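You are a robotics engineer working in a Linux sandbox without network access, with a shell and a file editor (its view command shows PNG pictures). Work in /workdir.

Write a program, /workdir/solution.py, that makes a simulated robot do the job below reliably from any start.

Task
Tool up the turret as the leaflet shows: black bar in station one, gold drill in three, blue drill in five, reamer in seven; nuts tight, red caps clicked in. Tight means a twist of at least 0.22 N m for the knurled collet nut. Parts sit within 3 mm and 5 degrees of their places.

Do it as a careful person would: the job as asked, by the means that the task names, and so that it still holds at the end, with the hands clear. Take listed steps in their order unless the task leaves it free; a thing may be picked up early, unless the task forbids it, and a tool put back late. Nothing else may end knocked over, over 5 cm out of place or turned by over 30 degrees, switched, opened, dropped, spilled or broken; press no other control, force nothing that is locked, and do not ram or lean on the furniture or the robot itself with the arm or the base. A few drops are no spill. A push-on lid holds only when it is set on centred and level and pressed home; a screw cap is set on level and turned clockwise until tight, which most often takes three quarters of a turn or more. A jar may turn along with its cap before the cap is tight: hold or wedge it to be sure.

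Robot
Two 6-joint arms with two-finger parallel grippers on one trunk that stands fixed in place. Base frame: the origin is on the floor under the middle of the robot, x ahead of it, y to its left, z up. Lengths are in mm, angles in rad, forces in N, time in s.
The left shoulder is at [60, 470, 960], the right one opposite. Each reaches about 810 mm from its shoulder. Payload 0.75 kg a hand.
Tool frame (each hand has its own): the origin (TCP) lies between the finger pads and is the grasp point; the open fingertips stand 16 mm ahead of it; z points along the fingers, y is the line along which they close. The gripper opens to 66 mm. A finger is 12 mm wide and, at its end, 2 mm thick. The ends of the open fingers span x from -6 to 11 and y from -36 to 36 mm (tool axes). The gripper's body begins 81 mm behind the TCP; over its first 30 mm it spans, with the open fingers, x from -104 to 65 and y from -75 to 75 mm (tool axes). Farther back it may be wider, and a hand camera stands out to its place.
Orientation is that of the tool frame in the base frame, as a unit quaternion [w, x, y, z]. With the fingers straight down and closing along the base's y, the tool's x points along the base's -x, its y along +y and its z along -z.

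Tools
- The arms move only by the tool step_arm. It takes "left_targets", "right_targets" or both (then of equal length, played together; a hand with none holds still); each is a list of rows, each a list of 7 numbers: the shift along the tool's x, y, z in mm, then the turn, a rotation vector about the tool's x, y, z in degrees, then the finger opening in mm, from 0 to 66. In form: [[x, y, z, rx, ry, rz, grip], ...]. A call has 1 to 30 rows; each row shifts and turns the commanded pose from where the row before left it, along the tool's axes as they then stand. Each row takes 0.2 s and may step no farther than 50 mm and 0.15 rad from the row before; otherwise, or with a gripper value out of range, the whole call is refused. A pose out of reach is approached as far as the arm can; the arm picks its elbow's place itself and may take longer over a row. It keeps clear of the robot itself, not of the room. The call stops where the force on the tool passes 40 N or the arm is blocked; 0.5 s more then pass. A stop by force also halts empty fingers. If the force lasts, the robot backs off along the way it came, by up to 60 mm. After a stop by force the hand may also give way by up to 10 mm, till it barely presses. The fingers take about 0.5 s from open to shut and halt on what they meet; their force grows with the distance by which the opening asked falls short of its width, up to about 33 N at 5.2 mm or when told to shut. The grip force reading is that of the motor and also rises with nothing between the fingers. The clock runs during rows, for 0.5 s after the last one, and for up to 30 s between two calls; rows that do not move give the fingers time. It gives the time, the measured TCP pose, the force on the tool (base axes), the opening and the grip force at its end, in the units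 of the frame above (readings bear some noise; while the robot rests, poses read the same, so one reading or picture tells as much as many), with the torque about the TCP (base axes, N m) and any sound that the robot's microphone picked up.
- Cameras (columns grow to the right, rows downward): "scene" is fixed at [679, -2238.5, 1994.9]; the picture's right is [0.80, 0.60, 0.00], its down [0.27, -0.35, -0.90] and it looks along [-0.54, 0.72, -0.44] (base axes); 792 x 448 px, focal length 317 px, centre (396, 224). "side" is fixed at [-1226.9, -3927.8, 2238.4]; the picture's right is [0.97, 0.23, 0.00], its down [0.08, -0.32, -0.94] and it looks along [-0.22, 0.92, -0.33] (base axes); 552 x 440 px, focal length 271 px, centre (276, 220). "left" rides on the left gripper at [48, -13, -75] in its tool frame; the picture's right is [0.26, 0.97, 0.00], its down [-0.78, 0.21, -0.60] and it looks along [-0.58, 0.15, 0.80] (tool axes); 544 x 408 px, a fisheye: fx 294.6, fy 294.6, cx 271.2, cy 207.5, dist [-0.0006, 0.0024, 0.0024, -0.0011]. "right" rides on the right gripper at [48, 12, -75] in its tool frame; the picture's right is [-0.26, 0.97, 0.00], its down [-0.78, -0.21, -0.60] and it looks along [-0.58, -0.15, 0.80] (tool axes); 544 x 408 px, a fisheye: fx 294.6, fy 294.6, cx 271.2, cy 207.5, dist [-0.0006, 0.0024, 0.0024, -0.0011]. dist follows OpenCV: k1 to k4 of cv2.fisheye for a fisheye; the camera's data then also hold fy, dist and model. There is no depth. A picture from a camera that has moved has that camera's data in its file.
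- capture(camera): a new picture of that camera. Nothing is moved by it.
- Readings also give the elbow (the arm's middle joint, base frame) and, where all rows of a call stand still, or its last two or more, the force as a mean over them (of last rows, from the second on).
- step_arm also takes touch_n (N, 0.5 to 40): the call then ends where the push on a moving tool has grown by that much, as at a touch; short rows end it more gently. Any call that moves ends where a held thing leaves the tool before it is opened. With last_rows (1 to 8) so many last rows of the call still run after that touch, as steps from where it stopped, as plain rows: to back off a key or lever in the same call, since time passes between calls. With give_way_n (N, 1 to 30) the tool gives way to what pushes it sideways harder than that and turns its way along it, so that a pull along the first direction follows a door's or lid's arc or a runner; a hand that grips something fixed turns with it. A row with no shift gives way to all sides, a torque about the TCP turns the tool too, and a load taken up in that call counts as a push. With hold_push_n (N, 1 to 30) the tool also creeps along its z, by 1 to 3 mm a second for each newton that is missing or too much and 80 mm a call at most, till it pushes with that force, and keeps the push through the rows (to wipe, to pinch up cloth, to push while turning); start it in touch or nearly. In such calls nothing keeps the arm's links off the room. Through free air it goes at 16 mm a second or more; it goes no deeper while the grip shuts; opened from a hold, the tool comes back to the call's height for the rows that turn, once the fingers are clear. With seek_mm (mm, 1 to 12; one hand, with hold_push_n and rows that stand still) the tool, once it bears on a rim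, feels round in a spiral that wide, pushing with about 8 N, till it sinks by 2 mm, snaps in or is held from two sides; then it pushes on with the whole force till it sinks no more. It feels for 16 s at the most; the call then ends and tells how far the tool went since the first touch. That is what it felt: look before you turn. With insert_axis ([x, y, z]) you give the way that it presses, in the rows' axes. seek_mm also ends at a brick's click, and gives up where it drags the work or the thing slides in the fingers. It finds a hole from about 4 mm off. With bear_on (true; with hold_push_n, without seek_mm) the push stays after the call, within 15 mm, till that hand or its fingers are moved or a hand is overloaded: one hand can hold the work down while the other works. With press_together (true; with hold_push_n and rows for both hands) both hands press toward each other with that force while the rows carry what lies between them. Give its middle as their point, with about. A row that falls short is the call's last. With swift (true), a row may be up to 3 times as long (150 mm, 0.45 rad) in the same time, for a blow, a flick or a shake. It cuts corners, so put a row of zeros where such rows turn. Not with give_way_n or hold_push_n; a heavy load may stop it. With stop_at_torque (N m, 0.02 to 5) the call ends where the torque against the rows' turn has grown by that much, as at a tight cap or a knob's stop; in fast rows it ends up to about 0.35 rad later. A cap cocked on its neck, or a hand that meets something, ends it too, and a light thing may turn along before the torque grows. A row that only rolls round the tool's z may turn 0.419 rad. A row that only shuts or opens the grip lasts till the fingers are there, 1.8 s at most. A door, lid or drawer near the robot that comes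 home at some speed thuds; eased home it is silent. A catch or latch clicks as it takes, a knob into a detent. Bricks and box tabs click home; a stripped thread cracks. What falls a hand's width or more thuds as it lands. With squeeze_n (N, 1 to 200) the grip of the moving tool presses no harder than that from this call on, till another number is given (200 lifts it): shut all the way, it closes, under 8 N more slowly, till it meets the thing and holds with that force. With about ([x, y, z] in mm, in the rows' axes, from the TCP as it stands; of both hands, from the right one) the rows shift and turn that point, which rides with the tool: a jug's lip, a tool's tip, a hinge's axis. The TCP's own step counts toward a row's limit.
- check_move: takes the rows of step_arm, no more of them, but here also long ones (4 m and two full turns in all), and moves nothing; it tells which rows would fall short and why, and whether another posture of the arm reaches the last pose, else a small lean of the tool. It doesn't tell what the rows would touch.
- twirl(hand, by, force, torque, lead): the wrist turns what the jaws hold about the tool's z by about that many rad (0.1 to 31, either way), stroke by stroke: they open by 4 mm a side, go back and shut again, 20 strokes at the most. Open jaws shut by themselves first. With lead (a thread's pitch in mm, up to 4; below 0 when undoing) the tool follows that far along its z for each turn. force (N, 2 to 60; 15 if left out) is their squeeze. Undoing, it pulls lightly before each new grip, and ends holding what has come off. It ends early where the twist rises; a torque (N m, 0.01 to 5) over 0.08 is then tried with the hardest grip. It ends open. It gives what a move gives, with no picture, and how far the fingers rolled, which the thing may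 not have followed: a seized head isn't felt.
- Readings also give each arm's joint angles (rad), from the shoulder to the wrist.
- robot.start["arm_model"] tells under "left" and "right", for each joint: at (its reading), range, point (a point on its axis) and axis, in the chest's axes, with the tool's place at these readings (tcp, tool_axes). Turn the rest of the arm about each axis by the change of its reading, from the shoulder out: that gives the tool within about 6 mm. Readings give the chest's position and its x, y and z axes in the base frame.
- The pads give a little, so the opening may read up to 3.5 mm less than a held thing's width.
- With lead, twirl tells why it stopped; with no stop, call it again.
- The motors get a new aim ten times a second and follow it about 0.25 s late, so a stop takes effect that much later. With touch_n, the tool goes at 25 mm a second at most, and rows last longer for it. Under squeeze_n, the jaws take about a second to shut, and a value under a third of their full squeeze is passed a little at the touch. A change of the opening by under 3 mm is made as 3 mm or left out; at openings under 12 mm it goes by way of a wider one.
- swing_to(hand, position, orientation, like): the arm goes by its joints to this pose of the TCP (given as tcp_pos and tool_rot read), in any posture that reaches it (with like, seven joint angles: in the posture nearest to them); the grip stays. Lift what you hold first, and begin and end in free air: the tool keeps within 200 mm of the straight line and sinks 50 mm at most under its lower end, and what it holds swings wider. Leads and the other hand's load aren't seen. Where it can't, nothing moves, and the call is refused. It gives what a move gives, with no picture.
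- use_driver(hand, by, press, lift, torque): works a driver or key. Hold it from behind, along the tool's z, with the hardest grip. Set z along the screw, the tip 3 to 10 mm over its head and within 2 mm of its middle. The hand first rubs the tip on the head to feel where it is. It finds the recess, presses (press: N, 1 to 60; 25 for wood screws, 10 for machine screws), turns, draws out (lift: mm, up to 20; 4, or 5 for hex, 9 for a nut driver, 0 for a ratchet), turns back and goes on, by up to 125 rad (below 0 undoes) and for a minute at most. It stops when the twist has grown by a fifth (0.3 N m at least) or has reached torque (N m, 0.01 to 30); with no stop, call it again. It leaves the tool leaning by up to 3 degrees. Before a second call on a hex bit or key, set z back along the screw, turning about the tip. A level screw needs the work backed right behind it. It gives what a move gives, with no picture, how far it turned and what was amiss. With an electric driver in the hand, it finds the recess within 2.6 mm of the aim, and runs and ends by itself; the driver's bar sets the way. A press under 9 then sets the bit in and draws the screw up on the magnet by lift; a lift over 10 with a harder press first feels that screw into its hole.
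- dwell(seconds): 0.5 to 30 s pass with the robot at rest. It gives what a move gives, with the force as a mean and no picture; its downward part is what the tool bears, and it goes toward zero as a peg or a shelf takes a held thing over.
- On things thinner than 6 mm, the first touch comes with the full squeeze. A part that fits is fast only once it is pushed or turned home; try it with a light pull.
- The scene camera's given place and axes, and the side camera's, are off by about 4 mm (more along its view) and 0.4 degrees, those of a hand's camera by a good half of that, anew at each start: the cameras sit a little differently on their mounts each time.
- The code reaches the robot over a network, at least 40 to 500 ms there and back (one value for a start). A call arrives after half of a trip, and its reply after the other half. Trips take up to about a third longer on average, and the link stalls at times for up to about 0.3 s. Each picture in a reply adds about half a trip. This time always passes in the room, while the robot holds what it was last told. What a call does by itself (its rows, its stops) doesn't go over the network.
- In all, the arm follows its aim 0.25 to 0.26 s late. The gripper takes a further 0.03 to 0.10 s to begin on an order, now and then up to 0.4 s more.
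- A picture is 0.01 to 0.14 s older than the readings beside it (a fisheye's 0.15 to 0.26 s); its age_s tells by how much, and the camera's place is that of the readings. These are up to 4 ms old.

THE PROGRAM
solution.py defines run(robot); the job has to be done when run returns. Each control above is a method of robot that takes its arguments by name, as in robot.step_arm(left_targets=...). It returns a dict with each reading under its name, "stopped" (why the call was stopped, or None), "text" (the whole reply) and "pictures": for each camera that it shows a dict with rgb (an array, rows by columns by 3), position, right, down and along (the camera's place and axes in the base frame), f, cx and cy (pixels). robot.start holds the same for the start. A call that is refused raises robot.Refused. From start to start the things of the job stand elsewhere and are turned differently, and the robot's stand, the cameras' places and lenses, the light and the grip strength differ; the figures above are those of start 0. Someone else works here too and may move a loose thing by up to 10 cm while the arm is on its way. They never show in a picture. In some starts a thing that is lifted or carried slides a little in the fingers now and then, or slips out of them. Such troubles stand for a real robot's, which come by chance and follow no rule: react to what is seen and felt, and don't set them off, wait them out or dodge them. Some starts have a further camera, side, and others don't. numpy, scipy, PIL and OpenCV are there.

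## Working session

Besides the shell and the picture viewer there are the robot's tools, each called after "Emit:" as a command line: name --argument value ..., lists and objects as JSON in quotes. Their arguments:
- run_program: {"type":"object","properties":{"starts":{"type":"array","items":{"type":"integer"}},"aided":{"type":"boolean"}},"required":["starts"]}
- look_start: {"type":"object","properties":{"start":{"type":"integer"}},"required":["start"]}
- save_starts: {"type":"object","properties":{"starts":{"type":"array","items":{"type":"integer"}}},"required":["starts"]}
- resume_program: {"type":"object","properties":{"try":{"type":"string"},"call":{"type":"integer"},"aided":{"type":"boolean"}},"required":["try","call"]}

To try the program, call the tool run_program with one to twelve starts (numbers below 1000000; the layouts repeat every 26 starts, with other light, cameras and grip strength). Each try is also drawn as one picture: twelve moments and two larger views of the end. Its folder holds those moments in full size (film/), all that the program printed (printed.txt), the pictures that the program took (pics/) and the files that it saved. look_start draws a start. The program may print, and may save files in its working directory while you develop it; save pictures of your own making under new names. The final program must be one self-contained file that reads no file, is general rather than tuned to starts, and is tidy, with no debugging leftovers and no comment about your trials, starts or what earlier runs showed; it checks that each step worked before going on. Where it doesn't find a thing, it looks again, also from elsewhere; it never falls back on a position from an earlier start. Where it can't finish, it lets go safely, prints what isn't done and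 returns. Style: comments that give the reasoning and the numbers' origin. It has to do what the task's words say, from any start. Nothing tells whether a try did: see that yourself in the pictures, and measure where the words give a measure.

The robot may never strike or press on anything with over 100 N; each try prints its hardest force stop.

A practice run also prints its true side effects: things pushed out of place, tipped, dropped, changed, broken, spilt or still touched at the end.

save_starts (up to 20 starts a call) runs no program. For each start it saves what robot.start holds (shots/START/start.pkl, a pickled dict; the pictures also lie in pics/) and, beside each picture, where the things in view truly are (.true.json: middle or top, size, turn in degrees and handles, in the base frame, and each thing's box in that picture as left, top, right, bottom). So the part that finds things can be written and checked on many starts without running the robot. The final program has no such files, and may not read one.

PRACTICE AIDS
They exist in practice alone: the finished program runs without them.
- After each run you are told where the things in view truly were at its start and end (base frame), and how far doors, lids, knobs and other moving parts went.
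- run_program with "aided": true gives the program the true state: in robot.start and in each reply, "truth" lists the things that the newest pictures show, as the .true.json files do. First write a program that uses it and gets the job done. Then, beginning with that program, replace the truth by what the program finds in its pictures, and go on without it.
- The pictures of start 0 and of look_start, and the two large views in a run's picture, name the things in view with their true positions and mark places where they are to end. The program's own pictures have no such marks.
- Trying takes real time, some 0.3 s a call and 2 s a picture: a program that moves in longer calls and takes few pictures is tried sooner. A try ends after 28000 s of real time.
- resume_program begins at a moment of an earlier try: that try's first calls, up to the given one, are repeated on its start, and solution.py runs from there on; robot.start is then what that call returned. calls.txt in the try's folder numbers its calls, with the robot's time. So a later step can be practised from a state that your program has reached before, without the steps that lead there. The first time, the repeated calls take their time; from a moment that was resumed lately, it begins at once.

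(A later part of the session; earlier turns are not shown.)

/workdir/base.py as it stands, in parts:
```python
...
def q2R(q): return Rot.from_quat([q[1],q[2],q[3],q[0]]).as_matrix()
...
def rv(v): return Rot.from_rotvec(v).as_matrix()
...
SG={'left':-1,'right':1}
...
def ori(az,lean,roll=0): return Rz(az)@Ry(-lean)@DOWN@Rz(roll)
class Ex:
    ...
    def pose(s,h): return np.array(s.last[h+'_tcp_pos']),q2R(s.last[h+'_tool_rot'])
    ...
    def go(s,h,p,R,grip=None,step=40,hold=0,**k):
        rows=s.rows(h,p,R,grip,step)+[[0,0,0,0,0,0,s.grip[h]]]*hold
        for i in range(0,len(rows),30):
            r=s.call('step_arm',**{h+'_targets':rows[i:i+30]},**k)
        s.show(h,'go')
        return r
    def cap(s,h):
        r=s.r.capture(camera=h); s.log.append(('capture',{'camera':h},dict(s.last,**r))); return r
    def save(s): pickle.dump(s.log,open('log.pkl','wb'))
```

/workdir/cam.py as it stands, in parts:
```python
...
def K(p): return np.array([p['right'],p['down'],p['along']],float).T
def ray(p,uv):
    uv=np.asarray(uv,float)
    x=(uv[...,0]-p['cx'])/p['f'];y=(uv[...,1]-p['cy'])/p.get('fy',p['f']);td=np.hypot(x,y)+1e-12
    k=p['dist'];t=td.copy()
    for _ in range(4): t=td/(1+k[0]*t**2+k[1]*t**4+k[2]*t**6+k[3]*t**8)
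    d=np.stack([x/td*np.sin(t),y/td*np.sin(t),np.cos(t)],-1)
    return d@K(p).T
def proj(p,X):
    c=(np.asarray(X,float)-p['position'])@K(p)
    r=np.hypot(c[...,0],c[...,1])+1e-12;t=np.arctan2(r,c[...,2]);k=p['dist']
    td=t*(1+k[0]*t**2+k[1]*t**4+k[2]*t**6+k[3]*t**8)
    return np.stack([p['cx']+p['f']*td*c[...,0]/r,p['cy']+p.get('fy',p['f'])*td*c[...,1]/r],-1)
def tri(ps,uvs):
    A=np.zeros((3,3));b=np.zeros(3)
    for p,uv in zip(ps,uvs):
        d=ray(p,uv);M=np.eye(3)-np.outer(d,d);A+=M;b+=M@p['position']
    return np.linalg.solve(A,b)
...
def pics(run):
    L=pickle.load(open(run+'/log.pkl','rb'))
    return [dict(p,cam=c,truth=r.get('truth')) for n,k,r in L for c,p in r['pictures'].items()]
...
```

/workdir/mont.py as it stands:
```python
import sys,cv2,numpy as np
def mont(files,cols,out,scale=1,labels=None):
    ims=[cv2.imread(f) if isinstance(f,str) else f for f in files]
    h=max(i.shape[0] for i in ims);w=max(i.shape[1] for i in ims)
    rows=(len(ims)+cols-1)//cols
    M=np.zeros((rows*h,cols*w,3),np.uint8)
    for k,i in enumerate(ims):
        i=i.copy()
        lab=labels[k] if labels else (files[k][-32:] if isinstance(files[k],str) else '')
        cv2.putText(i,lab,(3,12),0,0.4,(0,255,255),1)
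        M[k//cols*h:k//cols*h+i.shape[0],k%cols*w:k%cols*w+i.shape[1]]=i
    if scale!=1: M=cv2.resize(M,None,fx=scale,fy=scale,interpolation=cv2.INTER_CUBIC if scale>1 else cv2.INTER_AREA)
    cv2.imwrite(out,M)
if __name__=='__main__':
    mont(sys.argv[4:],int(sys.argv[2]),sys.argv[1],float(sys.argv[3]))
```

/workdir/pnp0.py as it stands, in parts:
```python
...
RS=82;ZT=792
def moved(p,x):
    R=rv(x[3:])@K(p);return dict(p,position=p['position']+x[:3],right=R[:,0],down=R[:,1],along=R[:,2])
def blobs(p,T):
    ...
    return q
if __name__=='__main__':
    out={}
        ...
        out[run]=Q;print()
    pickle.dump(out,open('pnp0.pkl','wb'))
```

```bash
cd /workdir; cat > mos.py <<'E'
from pnp0 import *
D=pickle.load(open('pnp0.pkl','rb'))
V=[]
for run in D:
    for q in D[run]:
        if q['n']<6: continue
        V.append(dict(q,position=(q['position']-[*q['T'],ZT])*83/RS+[0,0,60],run=run))
def fmask(h):
    a=np.median([v['rgb'].mean(2) for v in V if v['h']==h],0);b=np.percentile([v['rgb'].mean(2) for v in V if v['h']==h],85,axis=0)
    return cv2.dilate((b<75).astype(np.uint8),np.ones((15,15)))
FM={h:fmask(h) for h in SG}
def mosaic(z,x0,x1,y0,y1,res=0.5,runs=None,maxd=450):
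    w=int((y1-y0)/res);hh=int((x1-x0)/res);S=[]
    g=np.stack(np.meshgrid(np.arange(w),np.arange(hh)),-1)
    X=np.array([x1,y1,z])+g[...,:1]*np.array([0,-res,0])+g[...,1:]*np.array([-res,0,0])
    for v in V:
        if runs and v['run'] not in runs: continue
        uv=proj(v,X).astype(np.float32)
        im=cv2.remap(v['rgb'][...,::-1],uv[...,0],uv[...,1],cv2.INTER_CUBIC).astype(np.float16)
        m=cv2.remap(1-FM[v['h']],uv[...,0],uv[...,1],cv2.INTER_NEAREST)*(np.linalg.norm(X-v['position'],axis=2)<maxd)
        if m.mean()<0.05: continue
        im[m==0]=np.nan;S.append(im)
    S=np.array(S);M=np.nan_to_num(np.nanmean(S.astype(np.float32),0)).astype(np.uint8)
    for x in range(int(np.ceil(x0/20))*20,x1,20):
        i=int((x1-x)/res);cv2.putText(M,str(x),(0,i+3),0,0.35,(0,255,255))
        for y in range(int(np.ceil(y0/20))*20,y1,20):
            j=int((y1-y)/res);cv2.drawMarker(M,(j,i),(0,255,255),cv2.MARKER_CROSS,3)
            if y%40==0: cv2.putText(M,str(y),(j-10,10),0,0.35,(0,255,255))
    return M
if __name__=='__main__':
    import warnings;warnings.simplefilter('ignore')
    ims=[mosaic(z,-130,130,-130,130,0.55) for z in (60,64,8)]+[mosaic(z,-120,140,90,350,0.55) for z in (28,34,40)]+[mosaic(z,-140,120,-380,-120,0.55) for z in (18,22,26,30,34,38)]
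    mont(ims,4,'v/a.png',1,[str(z) for z in (60,64,8,28,34,40,18,22,26,30,34,38)])
E
time python3 mos.py
```

```text
real	0m50.587s
user	0m42.790s
sys	0m9.240s
```

View /workdir/v/a.png

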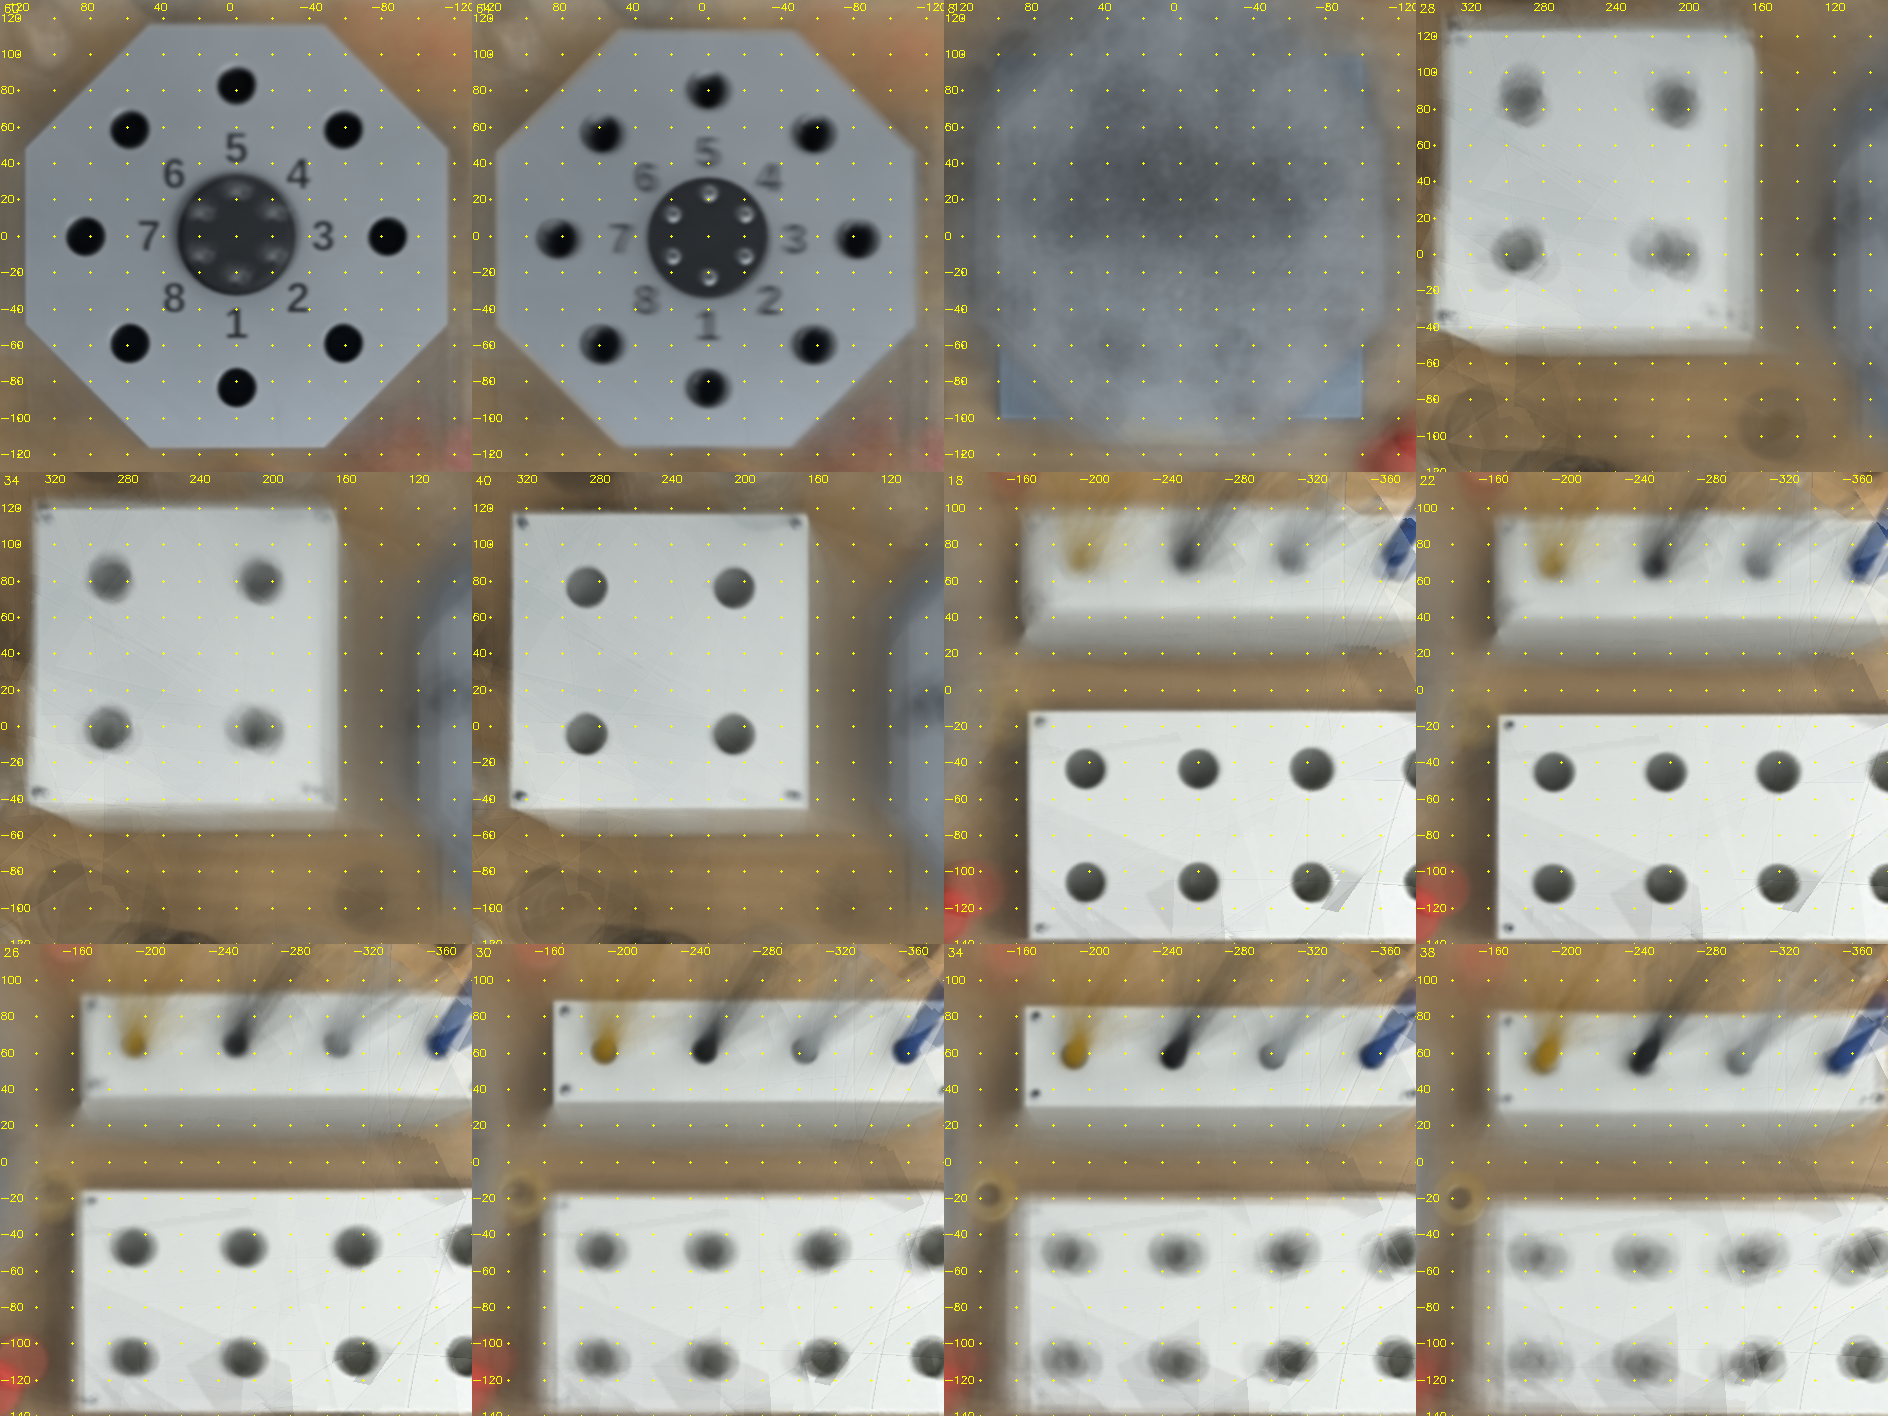

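```bash
mkdir -p /workdir/src; cd /workdir; cat > src/a_geom.py <<'E'
import math
from functools import lru_cache

import cv2
import numpy as np
from scipy.spatial.transform import Rotation

# Lengths are in mm and angles in rad, in the robot's base frame, unless a name says otherwise.
HANDS = ("left", "right")
OTHER = {"left": "right", "right": "left"}
UP = np.array([0.0, 0.0, 1.0])
DEG = math.pi / 180


# ---------------------------------------------------------------------------------- geometry
def norm(v):
    return math.sqrt(float(np.dot(v, v)))


def unit(v):
    return np.asarray(v, float) / (norm(v) + 1e-12)


def cross(a, b):
    a, b = np.asarray(a), np.asarray(b)
    return np.stack([a[..., 1] * b[..., 2] - a[..., 2] * b[..., 1],
                     a[..., 2] * b[..., 0] - a[..., 0] * b[..., 2],
                     a[..., 0] * b[..., 1] - a[..., 1] * b[..., 0]], -1)


def wrap(a):
    return (a + math.pi) % (2 * math.pi) - math.pi


def angle_between(a, b):
    return math.atan2(norm(cross(a, b)), float(np.dot(a, b)))


def turn(w):
    """The rotation matrix of a rotation vector."""
    return cv2.Rodrigues(np.asarray(w, float))[0]


def turn_of(R):
    return Rotation.from_matrix(R).as_rotvec()


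def turn_onto(a, b):
    """The least rotation that takes direction a to direction b."""
    axis = cross(a, b)
    return turn((unit(axis) if norm(axis) > 1e-9 else across(a)[0]) * angle_between(a, b))


def about_z(a):
    c, s = math.cos(a), math.sin(a)
    return np.array([[c, -s, 0], [s, c, 0], [0, 0, 1.0]])


def about_y(a):
    c, s = math.cos(a), math.sin(a)
    return np.array([[c, 0, s], [0, 1.0, 0], [-s, 0, c]])


def across(axis):
    """Two unit vectors square to the axis and to each other."""
    u = unit(cross(UP if abs(axis[2]) < 0.9 else [0, 1.0, 0], axis))
    return u, cross(axis, u)


def heading(v):
    return math.atan2(v[1], v[0])


def flat(a):
    return np.array([math.cos(a), math.sin(a), 0.0])


class Pose:
    """A rigid frame: p is its origin, the columns of R are its axes."""

    def __init__(self, p, R=None):
        self.p = np.array(p, float)
        self.R = np.eye(3) if R is None else R

    def __matmul__(self, other):
        return Pose(self.p + self.R @ other.p, self.R @ other.R)

    def __call__(self, points):
        return np.asarray(points, float) @ self.R.T + self.p

    def inv(self):
        return Pose(-self.R.T @ self.p, self.R.T)

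    def shifted(self, d):
        return Pose(self.p + d, self.R)

    def nudged(self, step):
        """Shifted by step[:3] and turned about its own origin by the rotation vector step[3:]."""
        return Pose(self.p + step[:3], turn(step[3:]) @ self.R)

    def turned(self, R, centre):
        return Pose(centre + R @ (self.p - centre), R @ self.R)

    def step_to(self, other):
        return np.r_[other.p - self.p, turn_of(other.R @ self.R.T)]


def aimed(towards, lean):
    """Tool axes with the fingers down, leaning so that they point towards that heading.

    The fingers close level. With a lean above 0 the camera is under the hand.
    """
    return about_z(towards) @ about_y(-lean) @ np.diag([-1.0, 1.0, -1.0])


# -------------------------------------------------------------------------------- kinematics
# The links of robot.start["arm_model"], folded back to zero joint angles: a shoulder, an offset
# elbow and a wrist whose three axes meet. The arms are mirror images, hence the sign.
UPPER_ARM = np.array([59.6, 0.0, 300.0])
FOREARM, WRIST_TO_TCP = 300.0, 199.7
MIRROR = {"left": -1, "right": 1}
SHOULDER = {"left": np.array([60.0, 470.0, 960.0]), "right": np.array([60.0, -470.0, 960.0])}
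REAL_JOINTS = [0, 1, 3, 4, 5, 6]  # the third of the seven readings is no joint
# The joints' ranges less a reserve; the elbow and the wrist are also kept from going straight,
# where small moves of the tool need large ones of the joints.
JOINT_LOW = np.array([-1.9, -1.7, 0.40, -2.9, 0.20, -2.97])
JOINT_HIGH = np.array([1.9, 1.18, 2.95, 2.9, 2.14, 2.97])


def links(hand, q):
    """The tool's pose, the joints' places (shoulder, elbow, wrist) and their six axes."""
    s = MIRROR[hand]
    R1 = about_z(s * q[0])
    R2 = R1 @ about_y(q[1])
    R3 = R2 @ about_y(q[2])
    R4 = R3 @ about_z(s * q[3])
    R6 = R4 @ about_y(q[4]) @ about_z(s * q[5])
    elbow = SHOULDER[hand] + R2 @ UPPER_ARM
    wrist = elbow + R3[:, 2] * FOREARM
    axes = np.array([s * UP, R1[:, 1], R1[:, 1], s * R3[:, 2], R4[:, 1], s * R6[:, 2]])
    return Pose(wrist + R6[:, 2] * WRIST_TO_TCP, R6), np.array([SHOULDER[hand], elbow, wrist]), axes


def forward(hand, q):
    return links(hand, q)[0]


def jacobian(hand, q, point=None):
    """Shift of the point (the TCP if none is given) and turn of the tool for each joint."""
    tool, places, axes = links(hand, q)
    lever = (tool.p if point is None else point) - places[[0, 0, 1, 2, 2, 2]]
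    return np.hstack([cross(axes, lever), axes]).T


def inverse(hand, pose):
    """The joint angles for a tool pose, elbow up and wrist bent down; None if it is too far."""
    s = MIRROR[hand]
    w = pose.p - pose.R[:, 2] * WRIST_TO_TCP - SHOULDER[hand]
    upper, offset = norm(UPPER_ARM), math.atan2(UPPER_ARM[0], UPPER_ARM[2])
    c = (w @ w - upper ** 2 - FOREARM ** 2) / (2 * upper * FOREARM)
    if abs(c) > 1:
        return None
    bend = math.acos(c)
    swing = heading(w)
    lift = (math.atan2(math.hypot(w[0], w[1]), w[2]) - offset
            - math.atan2(FOREARM * math.sin(bend), upper + FOREARM * c))
    M = (about_z(swing) @ about_y(lift + bend + offset)).T @ pose.R
    return np.array([s * swing, lift, bend + offset, s * math.atan2(M[1, 2], M[0, 2]),
                     math.acos(max(-1.0, min(1.0, M[2, 2]))), s * math.atan2(M[2, 1], -M[2, 0])])


def joint_room(q):
    """How far the nearest joint is from the end of its usable range; below 0 outside it."""
    return -1.0 if q is None else float(min((q - JOINT_LOW).min(), (JOINT_HIGH - q).min()))


# ------------------------------------------------------------------------------------ solids
class Prism:
    """An upright convex prism; corners go counter-clockwise in the frame of the pose."""

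    def __init__(self, name, pose, corners, low, high):
        self.name, self.pose, self.low, self.high = name, pose, low, high
        self.corners = np.asarray(corners, float)
        sides = np.roll(self.corners, -1, 0) - self.corners
        out = np.c_[sides[:, 1], -sides[:, 0], np.zeros(len(sides))]
        out /= np.linalg.norm(out, axis=1)[:, None]
        self.normals = np.vstack([out, UP, -UP]) @ pose.R.T
        self.offsets = np.r_[(out[:, :2] * self.corners).sum(1), high, -low] + self.normals @ pose.p
        middle = self.corners.mean(0)
        self.centre = pose([*middle, (low + high) / 2])
        self.reach = math.hypot(np.linalg.norm(self.corners - middle, axis=1).max(), (high - low) / 2)

    def distance(self, points):
        d = points @ self.normals.T - self.offsets
        side, top = d[..., :-2].max(-1), d[..., -2:].max(-1)
        return np.where((side > 0) & (top > 0), np.hypot(side, top), np.maximum(side, top))

    def hides(self, eye, points, grow=0.0):
        """Whether the line from the eye to each point passes through the solid."""
        gap = self.offsets + grow - self.normals @ eye
        rate = (points - eye) @ self.normals.T
        t = gap / np.where(np.abs(rate) < 1e-9, 1e-9, rate)
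        enter = np.where(rate < 0, t, 0).max(-1)
        leave = np.where(rate >= 0, t, 1).min(-1)
        return np.maximum(enter, 0) < np.minimum(leave, 1)


class Rod:
    """A cylinder from the foot along the axis."""

    def __init__(self, name, foot, axis, length, radius):
        self.name, self.foot, self.axis, self.length, self.radius = name, foot, axis, length, radius
        self.centre = foot + axis * length / 2
        self.reach = math.hypot(radius, length / 2)

    def distance(self, points):
        d = points - self.centre
        along = d @ self.axis
        side = np.sqrt(np.maximum((d * d).sum(-1) - along ** 2, 0)) - self.radius
        end = np.abs(along) - self.length / 2
        return np.where((side > 0) & (end > 0), np.hypot(side, end), np.maximum(side, end))

    def hides(self, eye, points, grow=0.0):
        e, d = eye - self.centre, points - eye
        e_along, d_along = e @ self.axis, d @ self.axis
        d_along = np.where(np.abs(d_along) < 1e-9, 1e-9, d_along)
        a = np.maximum((d * d).sum(-1) - d_along ** 2, 1e-9)
        b = d @ e - d_along * e_along
        disc = b * b - a * (e @ e - e_along ** 2 - (self.radius + grow) ** 2)
        root = np.sqrt(np.maximum(disc, 0))
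        half = self.length / 2 + grow
        t1, t2 = (-half - e_along) / d_along, (half - e_along) / d_along
        enter = np.maximum(np.maximum((-b - root) / a, np.minimum(t1, t2)), 0)
        leave = np.minimum(np.minimum((-b + root) / a, np.maximum(t1, t2)), 1)
        return (disc > 0) & (enter < leave)


def rectangle(x0, x1, y0, y1):
    return [(x0, y0), (x1, y0), (x1, y1), (x0, y1)]


def hidden(solids, eye, points, grow=0.0):
    out = np.zeros(points.shape[:-1], bool)
    if out.size == 0:
        return out
    cloud = points.reshape(-1, 3)
    middle = cloud.mean(0)
    spread = np.sqrt(((cloud - middle) ** 2).sum(1).max())
    sight = middle - eye
    for solid in solids:
        t = min(1.0, max(0.0, (solid.centre - eye) @ sight / (sight @ sight)))
        if norm(eye + t * sight - solid.centre) < solid.reach + spread + 2 * abs(grow):
            out |= solid.hides(eye, points, grow)
    return out
E
cat > ex2.py <<'E'
def run(robot):
    e=Ex(robot)
    for h in SG:
        e.go(h,np.array([400,-330.*SG[h],1150]),ori(0,65),hold=2)
    for w in (66,46,30,12,0):
        for h in SG:
            e.go(h,*e.cmd[h],grip=w,hold=5); e.cap(h)
    e.save()
import builtins
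print=lambda *a,**k:None
E
cat base.py ex2.py > solution.py
```

```text
(no output)
```

Emit:
run_program --starts '[0,3,8]'

```text
start 0: the program ran to its end; ended at 37 s after 22 calls; force stops 0; side effects: none; picture: runs/008_start0/film.png
truly, at the start (base frame, mm): boring holder middle [600.0, 212.0, 775.0], turned -49.0 degrees; reducing sleeve middle [688.0, -347.0, 759.0], turned 176.0 degrees; boring holder middle [310.0, 165.0, 775.0], turned 46.0 degrees; reducing sleeve middle [286.0, -203.0, 759.0], turned -85.0 degrees; collet holder middle [322.0, 278.0, 778.0], turned 54.0 degrees; spring collet middle [284.0, -406.0, 759.0], turned -131.0 degrees; collet holder middle [572.0, 109.0, 785.0], turned 149.0 degrees; spring collet middle [279.0, -319.0, 759.0], turned -157.0 degrees; twist drill middle [505.0, -272.0, 801.0], turned -90.0 degrees; boring bar middle [505.0, -327.0, 794.0], turned -90.0 degrees; reamer middle [505.0, -382.0, 796.0], turned -90.0 degrees; short spot drill middle [505.0, -437.0, 785.0], turned -90.0 degrees; knurled collet nut middle [279.0, -115.0, 753.0], turned 59.0 degrees; knurled collet nut middle [276.0, -12.0, 753.0], turned 45.0 degrees; blanking cap middle [590.0, -180.0, 754.0], turned -126.0 degrees; blanking cap middle [572.0, -239.0, 754.0], turned 8.0 degrees
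truly, at the end (base frame, mm): boring holder middle [600.0, 212.0, 775.0], turned -49.0 degrees; reducing sleeve middle [688.0, -347.0, 759.0], turned 176.0 degrees; boring holder middle [310.0, 165.0, 775.0], turned 46.0 degrees; collet holder middle [322.0, 278.0, 778.0], turned 54.0 degrees; collet holder middle [572.0, 109.0, 785.0], turned 149.0 degrees; reamer middle [505.0, -382.0, 796.0], turned -90.0 degrees; short spot drill middle [505.0, -437.0, 785.0], turned -90.0 degrees; knurled collet nut middle [279.0, -115.0, 753.0], turned 59.0 degrees; knurled collet nut middle [276.0, -12.0, 753.0], turned 45.0 degrees; blanking cap middle [553.0, -493.0, 754.0], turned -125.0 degrees

start 3: the program ran to its end; ended at 28 s after 22 calls; force stops 0; side effects: none; picture: runs/008_start3/film.png
truly, at the start (base frame, mm): boring holder middle [440.0, 299.0, 775.0], turned 180.0 degrees; reducing sleeve middle [735.0, -190.0, 759.0], turned -180.0 degrees; boring holder middle [378.0, 109.0, 775.0], turned 173.0 degrees; reducing sleeve middle [482.0, -414.0, 759.0], turned -146.0 degrees; collet holder middle [363.0, 344.0, 778.0], turned -130.0 degrees; spring collet middle [755.0, -350.0, 759.0], turned 109.0 degrees; collet holder middle [660.0, 129.0, 778.0], turned -146.0 degrees; spring collet middle [628.0, -424.0, 759.0], turned -170.0 degrees; twist drill middle [605.0, -173.0, 801.0], turned -90.0 degrees; boring bar middle [605.0, -227.0, 794.0], turned -90.0 degrees; reamer middle [605.0, -282.0, 796.0], turned -90.0 degrees; knurled collet nut middle [564.0, 439.0, 753.0], turned 29.0 degrees; knurled collet nut middle [453.0, 175.0, 753.0], turned 19.0 degrees; blanking cap middle [392.0, -34.0, 754.0], turned -164.0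 degrees; blanking cap middle [383.0, -262.0, 754.0], turned -64.0 degrees; blanking cap middle [387.0, -170.0, 754.0], turned -80.0 degrees
truly, at the end (base frame, mm): reducing sleeve middle [735.0, -190.0, 759.0], turned -180.0 degrees; boring holder middle [378.0, 109.0, 775.0], turned 173.0 degrees; spring collet middle [755.0, -350.0, 759.0], turned 109.0 degrees; collet holder middle [660.0, 129.0, 778.0], turned -146.0 degrees; spring collet middle [628.0, -424.0, 759.0], turned -170.0 degrees; twist drill middle [605.0, -173.0, 801.0], turned -90.0 degrees; boring bar middle [605.0, -227.0, 794.0], turned -90.0 degrees; reamer middle [605.0, -282.0, 796.0], turned -90.0 degrees; short spot drill middle [605.0, -338.0, 785.0], turned -90.0 degrees; knurled collet nut middle [564.0, 439.0, 753.0], turned 29.0 degrees

start 8: the program ran to its end; ended at 26 s after 22 calls; force stops 0; side effects: none; picture: runs/008_start8/film.png
truly, at the start (base frame, mm): boring holder middle [617.0, 421.0, 775.0], turned -55.0 degrees; reducing sleeve middle [426.0, -24.0, 759.0], turned -73.0 degrees; boring holder middle [586.0, 157.0, 775.0], turned 95.0 degrees; reducing sleeve middle [621.0, 94.0, 759.0], turned -108.0 degrees; collet holder middle [410.0, 468.0, 778.0], turned 118.0 degrees; spring collet middle [602.0, -269.0, 759.0], turned -115.0 degrees; collet holder middle [313.0, 297.0, 778.0], turned 130.0 degrees; spring collet middle [272.0, -212.0, 759.0], turned -70.0 degrees; twist drill middle [505.0, -72.0, 801.0], turned -90.0 degrees; boring bar middle [505.0, -127.0, 794.0], turned -90.0 degrees; reamer middle [505.0, -182.0, 796.0], turned -90.0 degrees; knurled collet nut middle [511.0, 499.0, 753.0], turned -34.0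 degrees; knurled collet nut middle [299.0, 380.0, 753.0], turned -53.0 degrees; blanking cap middle [297.0, 93.0, 754.0], turned 161.0 degrees; blanking cap middle [273.0, -9.0, 754.0], turned 179.0 degrees; blanking cap middle [339.0, -339.0, 754.0], turned 149.0 degrees
truly, at the end (base frame, mm): boring holder middle [617.0, 421.0, 775.0], turned -55.0 degrees; boring holder middle [586.0, 157.0, 775.0], turned 95.0 degrees; reducing sleeve middle [621.0, 94.0, 759.0], turned -108.0 degrees; collet holder middle [410.0, 468.0, 778.0], turned 118.0 degrees; spring collet middle [602.0, -269.0, 759.0], turned -115.0 degrees; collet holder middle [313.0, 297.0, 778.0], turned 130.0 degrees; knurled collet nut middle [511.0, 499.0, 753.0], turned -34.0 degrees
```

```bash
cd /workdir; R=$(ls -d runs/*_start0 | tail -1); echo $R; python3 - $R <<'E'
import sys
from cam import *
from mont import mont
P=pics(sys.argv[1])[4:]
ims=[]
for i in (1,5,0,4):
    im=(255*(P[i]['rgb'][...,::-1]/255)**0.55).astype(np.uint8)
    im=cv2.resize(im,None,fx=1.8,fy=1.8,interpolation=cv2.INTER_CUBIC)
    for x in range(0,544,50):
        for y in range(0,408,50):
            cv2.drawMarker(im,(int((x+.5)*1.8),int((y+.5)*1.8)),(0,0,255),cv2.MARKER_CROSS,7)
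            if x==0 or y==50: cv2.putText(im,f'{x if y==50 else y}',(int(x*1.8),int(y*1.8)-3),0,0.45,(0,0,255))
    ims.append(im)
mont(ims,2,'v/a.png',1,['r66','r30','l66','l30'])
E
```

```text
runs/008_start0
```

View /workdir/v/a.png

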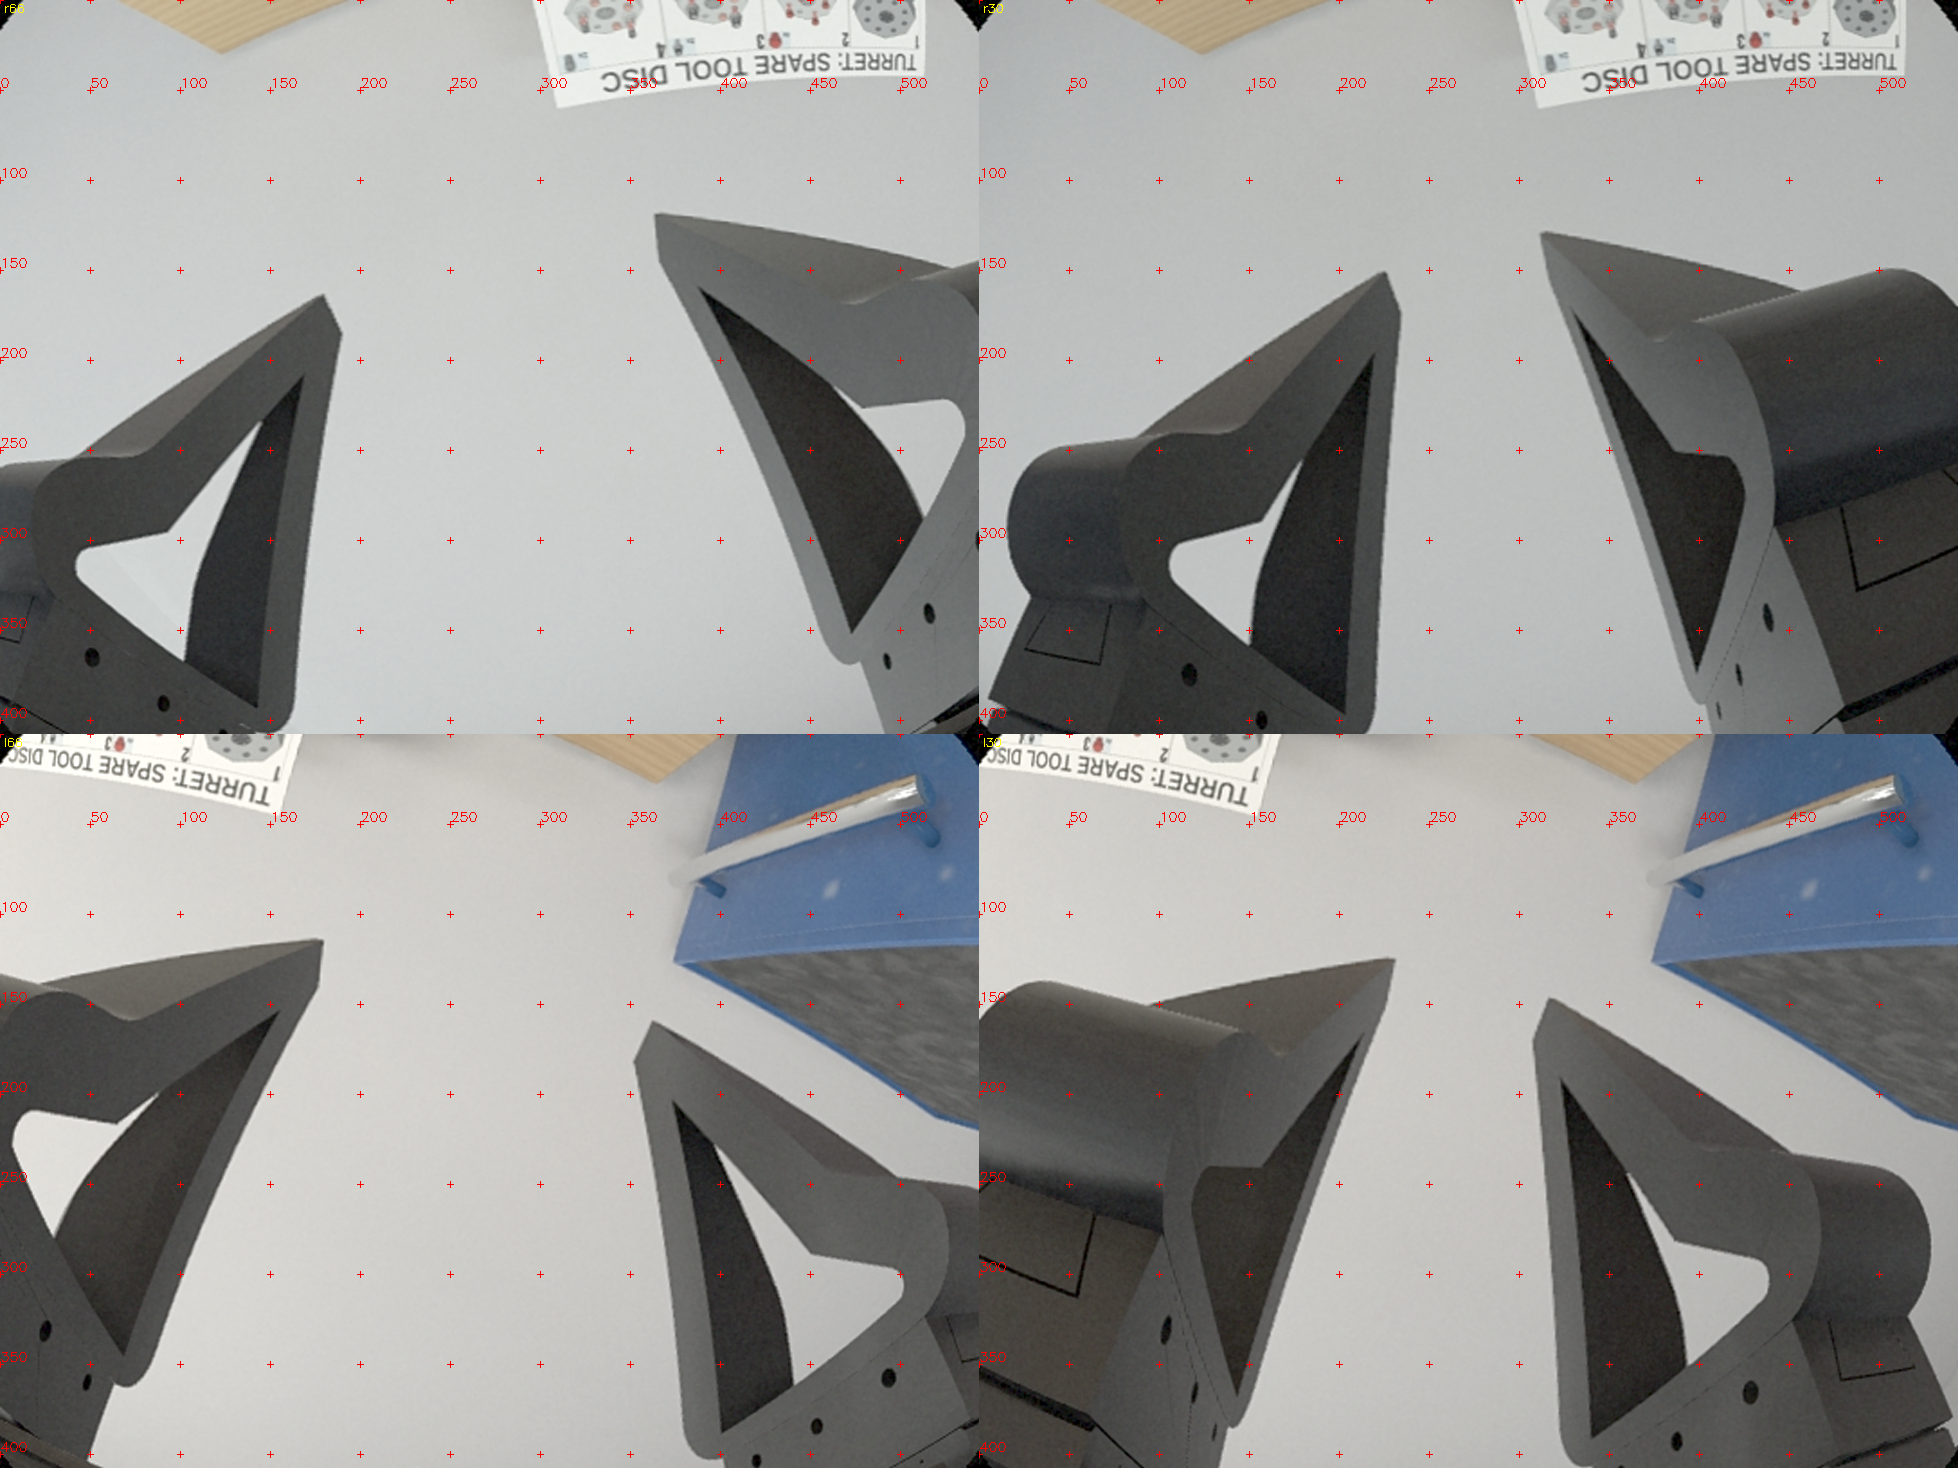

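```bash
cd /workdir; python3 - <<'E'
from cam import *
from base import *
L=pickle.load(open('runs/008_start0/log.pkl','rb'))
V={}
for n,k,r in L:
    if n=='capture':
        h=k['camera'];p=r['pictures'][h];R=q2R(r[h+'_tool_rot']);w=r[h+'_gripper_width']
        d,a={'right':((-.9,-1.1,-.7),(-.3,.1,.1)),'left':((-1.5,1.2,-1.7),(-.3,.1,0))}[h]
        Kk=R.T@K(p)@rv(np.radians(a))
        V[h,round(w/2)*2]=(dict(p,position=R.T@(p['position']-r[h+'_tcp_pos'])+d,right=Kk[:,0],down=Kk[:,1],along=Kk[:,2]),w);print(h,w)
def T(obs):
    ps=[];uv=[]
    for h,w,s,x,y in obs:
        p,ww=V[h,w];p=dict(p,position=p['position']-[0,s*ww/2,0]);u=((x%979)/1.8-.5,(y%734)/1.8-.5)
        ps.append(p);uv.append(u)
    X=tri(ps,uv);return X,np.array([np.linalg.norm(proj(p,X)-u) for p,u in zip(ps,uv)])
print('neg finger')
for nm,o in dict(tipA=[(323,294),(1385,272),(322,940),(1394,958)],tipB=[(342,333),(1401,313),(319,987),(1388,1009)],back=[(295,700),(1376,700),(152,1365),(1243,1415)],
   inner_tip=[(303,376),(1375,353),(279,1010),(1362,1033)],notch=[(168,532),(1263,521),(117,1123),(1262,1166)],inner_back=[(257,708),(1345,714),(125,1356),(1237,1396)],screw=[(92,657),(1189,674),(45,1330),(1166,1329)]).items():
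    print(nm,*T([(h,w,-1,*x) for (h,w),x in zip([('right',66),('right',30),('left',66),('left',30)],o)]))
print('pos finger')
for nm,o in dict(tipA=[(654,214),(1540,233),(653,1021),(1550,998)],tipB=[(659,261),(1548,280),(634,1061),(1533,1040)],inner_tip=[(699,288),(1574,310),(673,1101),(1561,1078)],notch=[(863,408),(1674,450),(812,1253),(1675,1241)],inner_back=[(851,634),(1697,675),(722,1433),(1591,1438)]).items():
    print(nm,*T([(h,w,1,*x) for (h,w),x in zip([('right',66),('right',30),('left',66),('left',30)],o)]))
def ony(h,w,s,x,y,off=0):
    p,ww=V[h,w];d=ray(p,((x%979)/1.8-.5,(y%734)/1.8-.5));return p['position']+d*(s*(ww/2+off)-p['position'][1])/d[1]
for x in [(323,294),(342,333),(318,480),(305,600),(295,700),(285,728),(250,360),(200,405),(145,452),(100,456),(60,470),(35,505),(33,540),(50,595),(10,720)]: print(x,ony('right',66,-1,*x))
E
```

```text
left 66.0
right 66.0
left 46.1
right 46.1
left 30.0
right 30.0
left 12.0
right 12.0
left 0.0
right 0.0
neg finger
tipA [ 9.46 -0.1  15.08] [0.56 1.65 0.27 2.11]
tipB [ 0.51  0.79 13.18] [0.37 0.87 0.63 0.09]
back [-26.12  -7.28 -52.53] [3.2  4.39 1.11 8.27]
inner_tip [ 3.24 -1.74 -3.33] [1.36 1.61 1.11 2.02]
notch [ 11.23  -5.89 -43.92] [1.84 2.8  1.65 4.05]
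inner_back [-16.28  -7.08 -56.18] [1.4  1.77 1.05 3.  ]
screw [ 13.73  -4.96 -63.94] [ 4.4   8.31 36.84 25.39]
pos finger
tipA [ 9.48  0.13 14.83] [0.53 0.86 0.1  1.24]
tipB [-0.   -0.26 14.08] [0.6  1.08 0.19 1.63]
inner_tip [ 2.77  2.16 -2.91] [1.15 1.83 0.33 2.49]
notch [ 11.32   6.11 -44.22] [2.5  2.34 0.74 3.48]
inner_back [-15.99   7.1  -56.44] [1.7  2.05 0.19 3.  ]
(323, 294) [  9.31 -33.    14.89]
(342, 333) [ -0.52 -33.    15.13]
(318, 480) [ -8.09 -33.   -19.2 ]
(305, 600) [-12.79 -33.   -39.76]
(295, 700) [-15.41 -33.   -55.14]
(285, 728) [-14.29 -33.   -59.84]
(250, 360) [ 16.19 -33.   -17.36]
(200, 405) [ 19.54 -33.   -31.52]
(145, 452) [ 22.75 -33.   -43.1 ]
(100, 456) [ 27.04 -33.   -48.05]
(60, 470) [ 29.79 -33.   -52.68]
(35, 505) [ 30.01 -33.   -57.13]
(33, 540) [ 28.46 -33.   -59.73]
(50, 595) [ 24.51 -33.   -62.61]
(10, 720) [ 23.38 -33.   -74.29]
```

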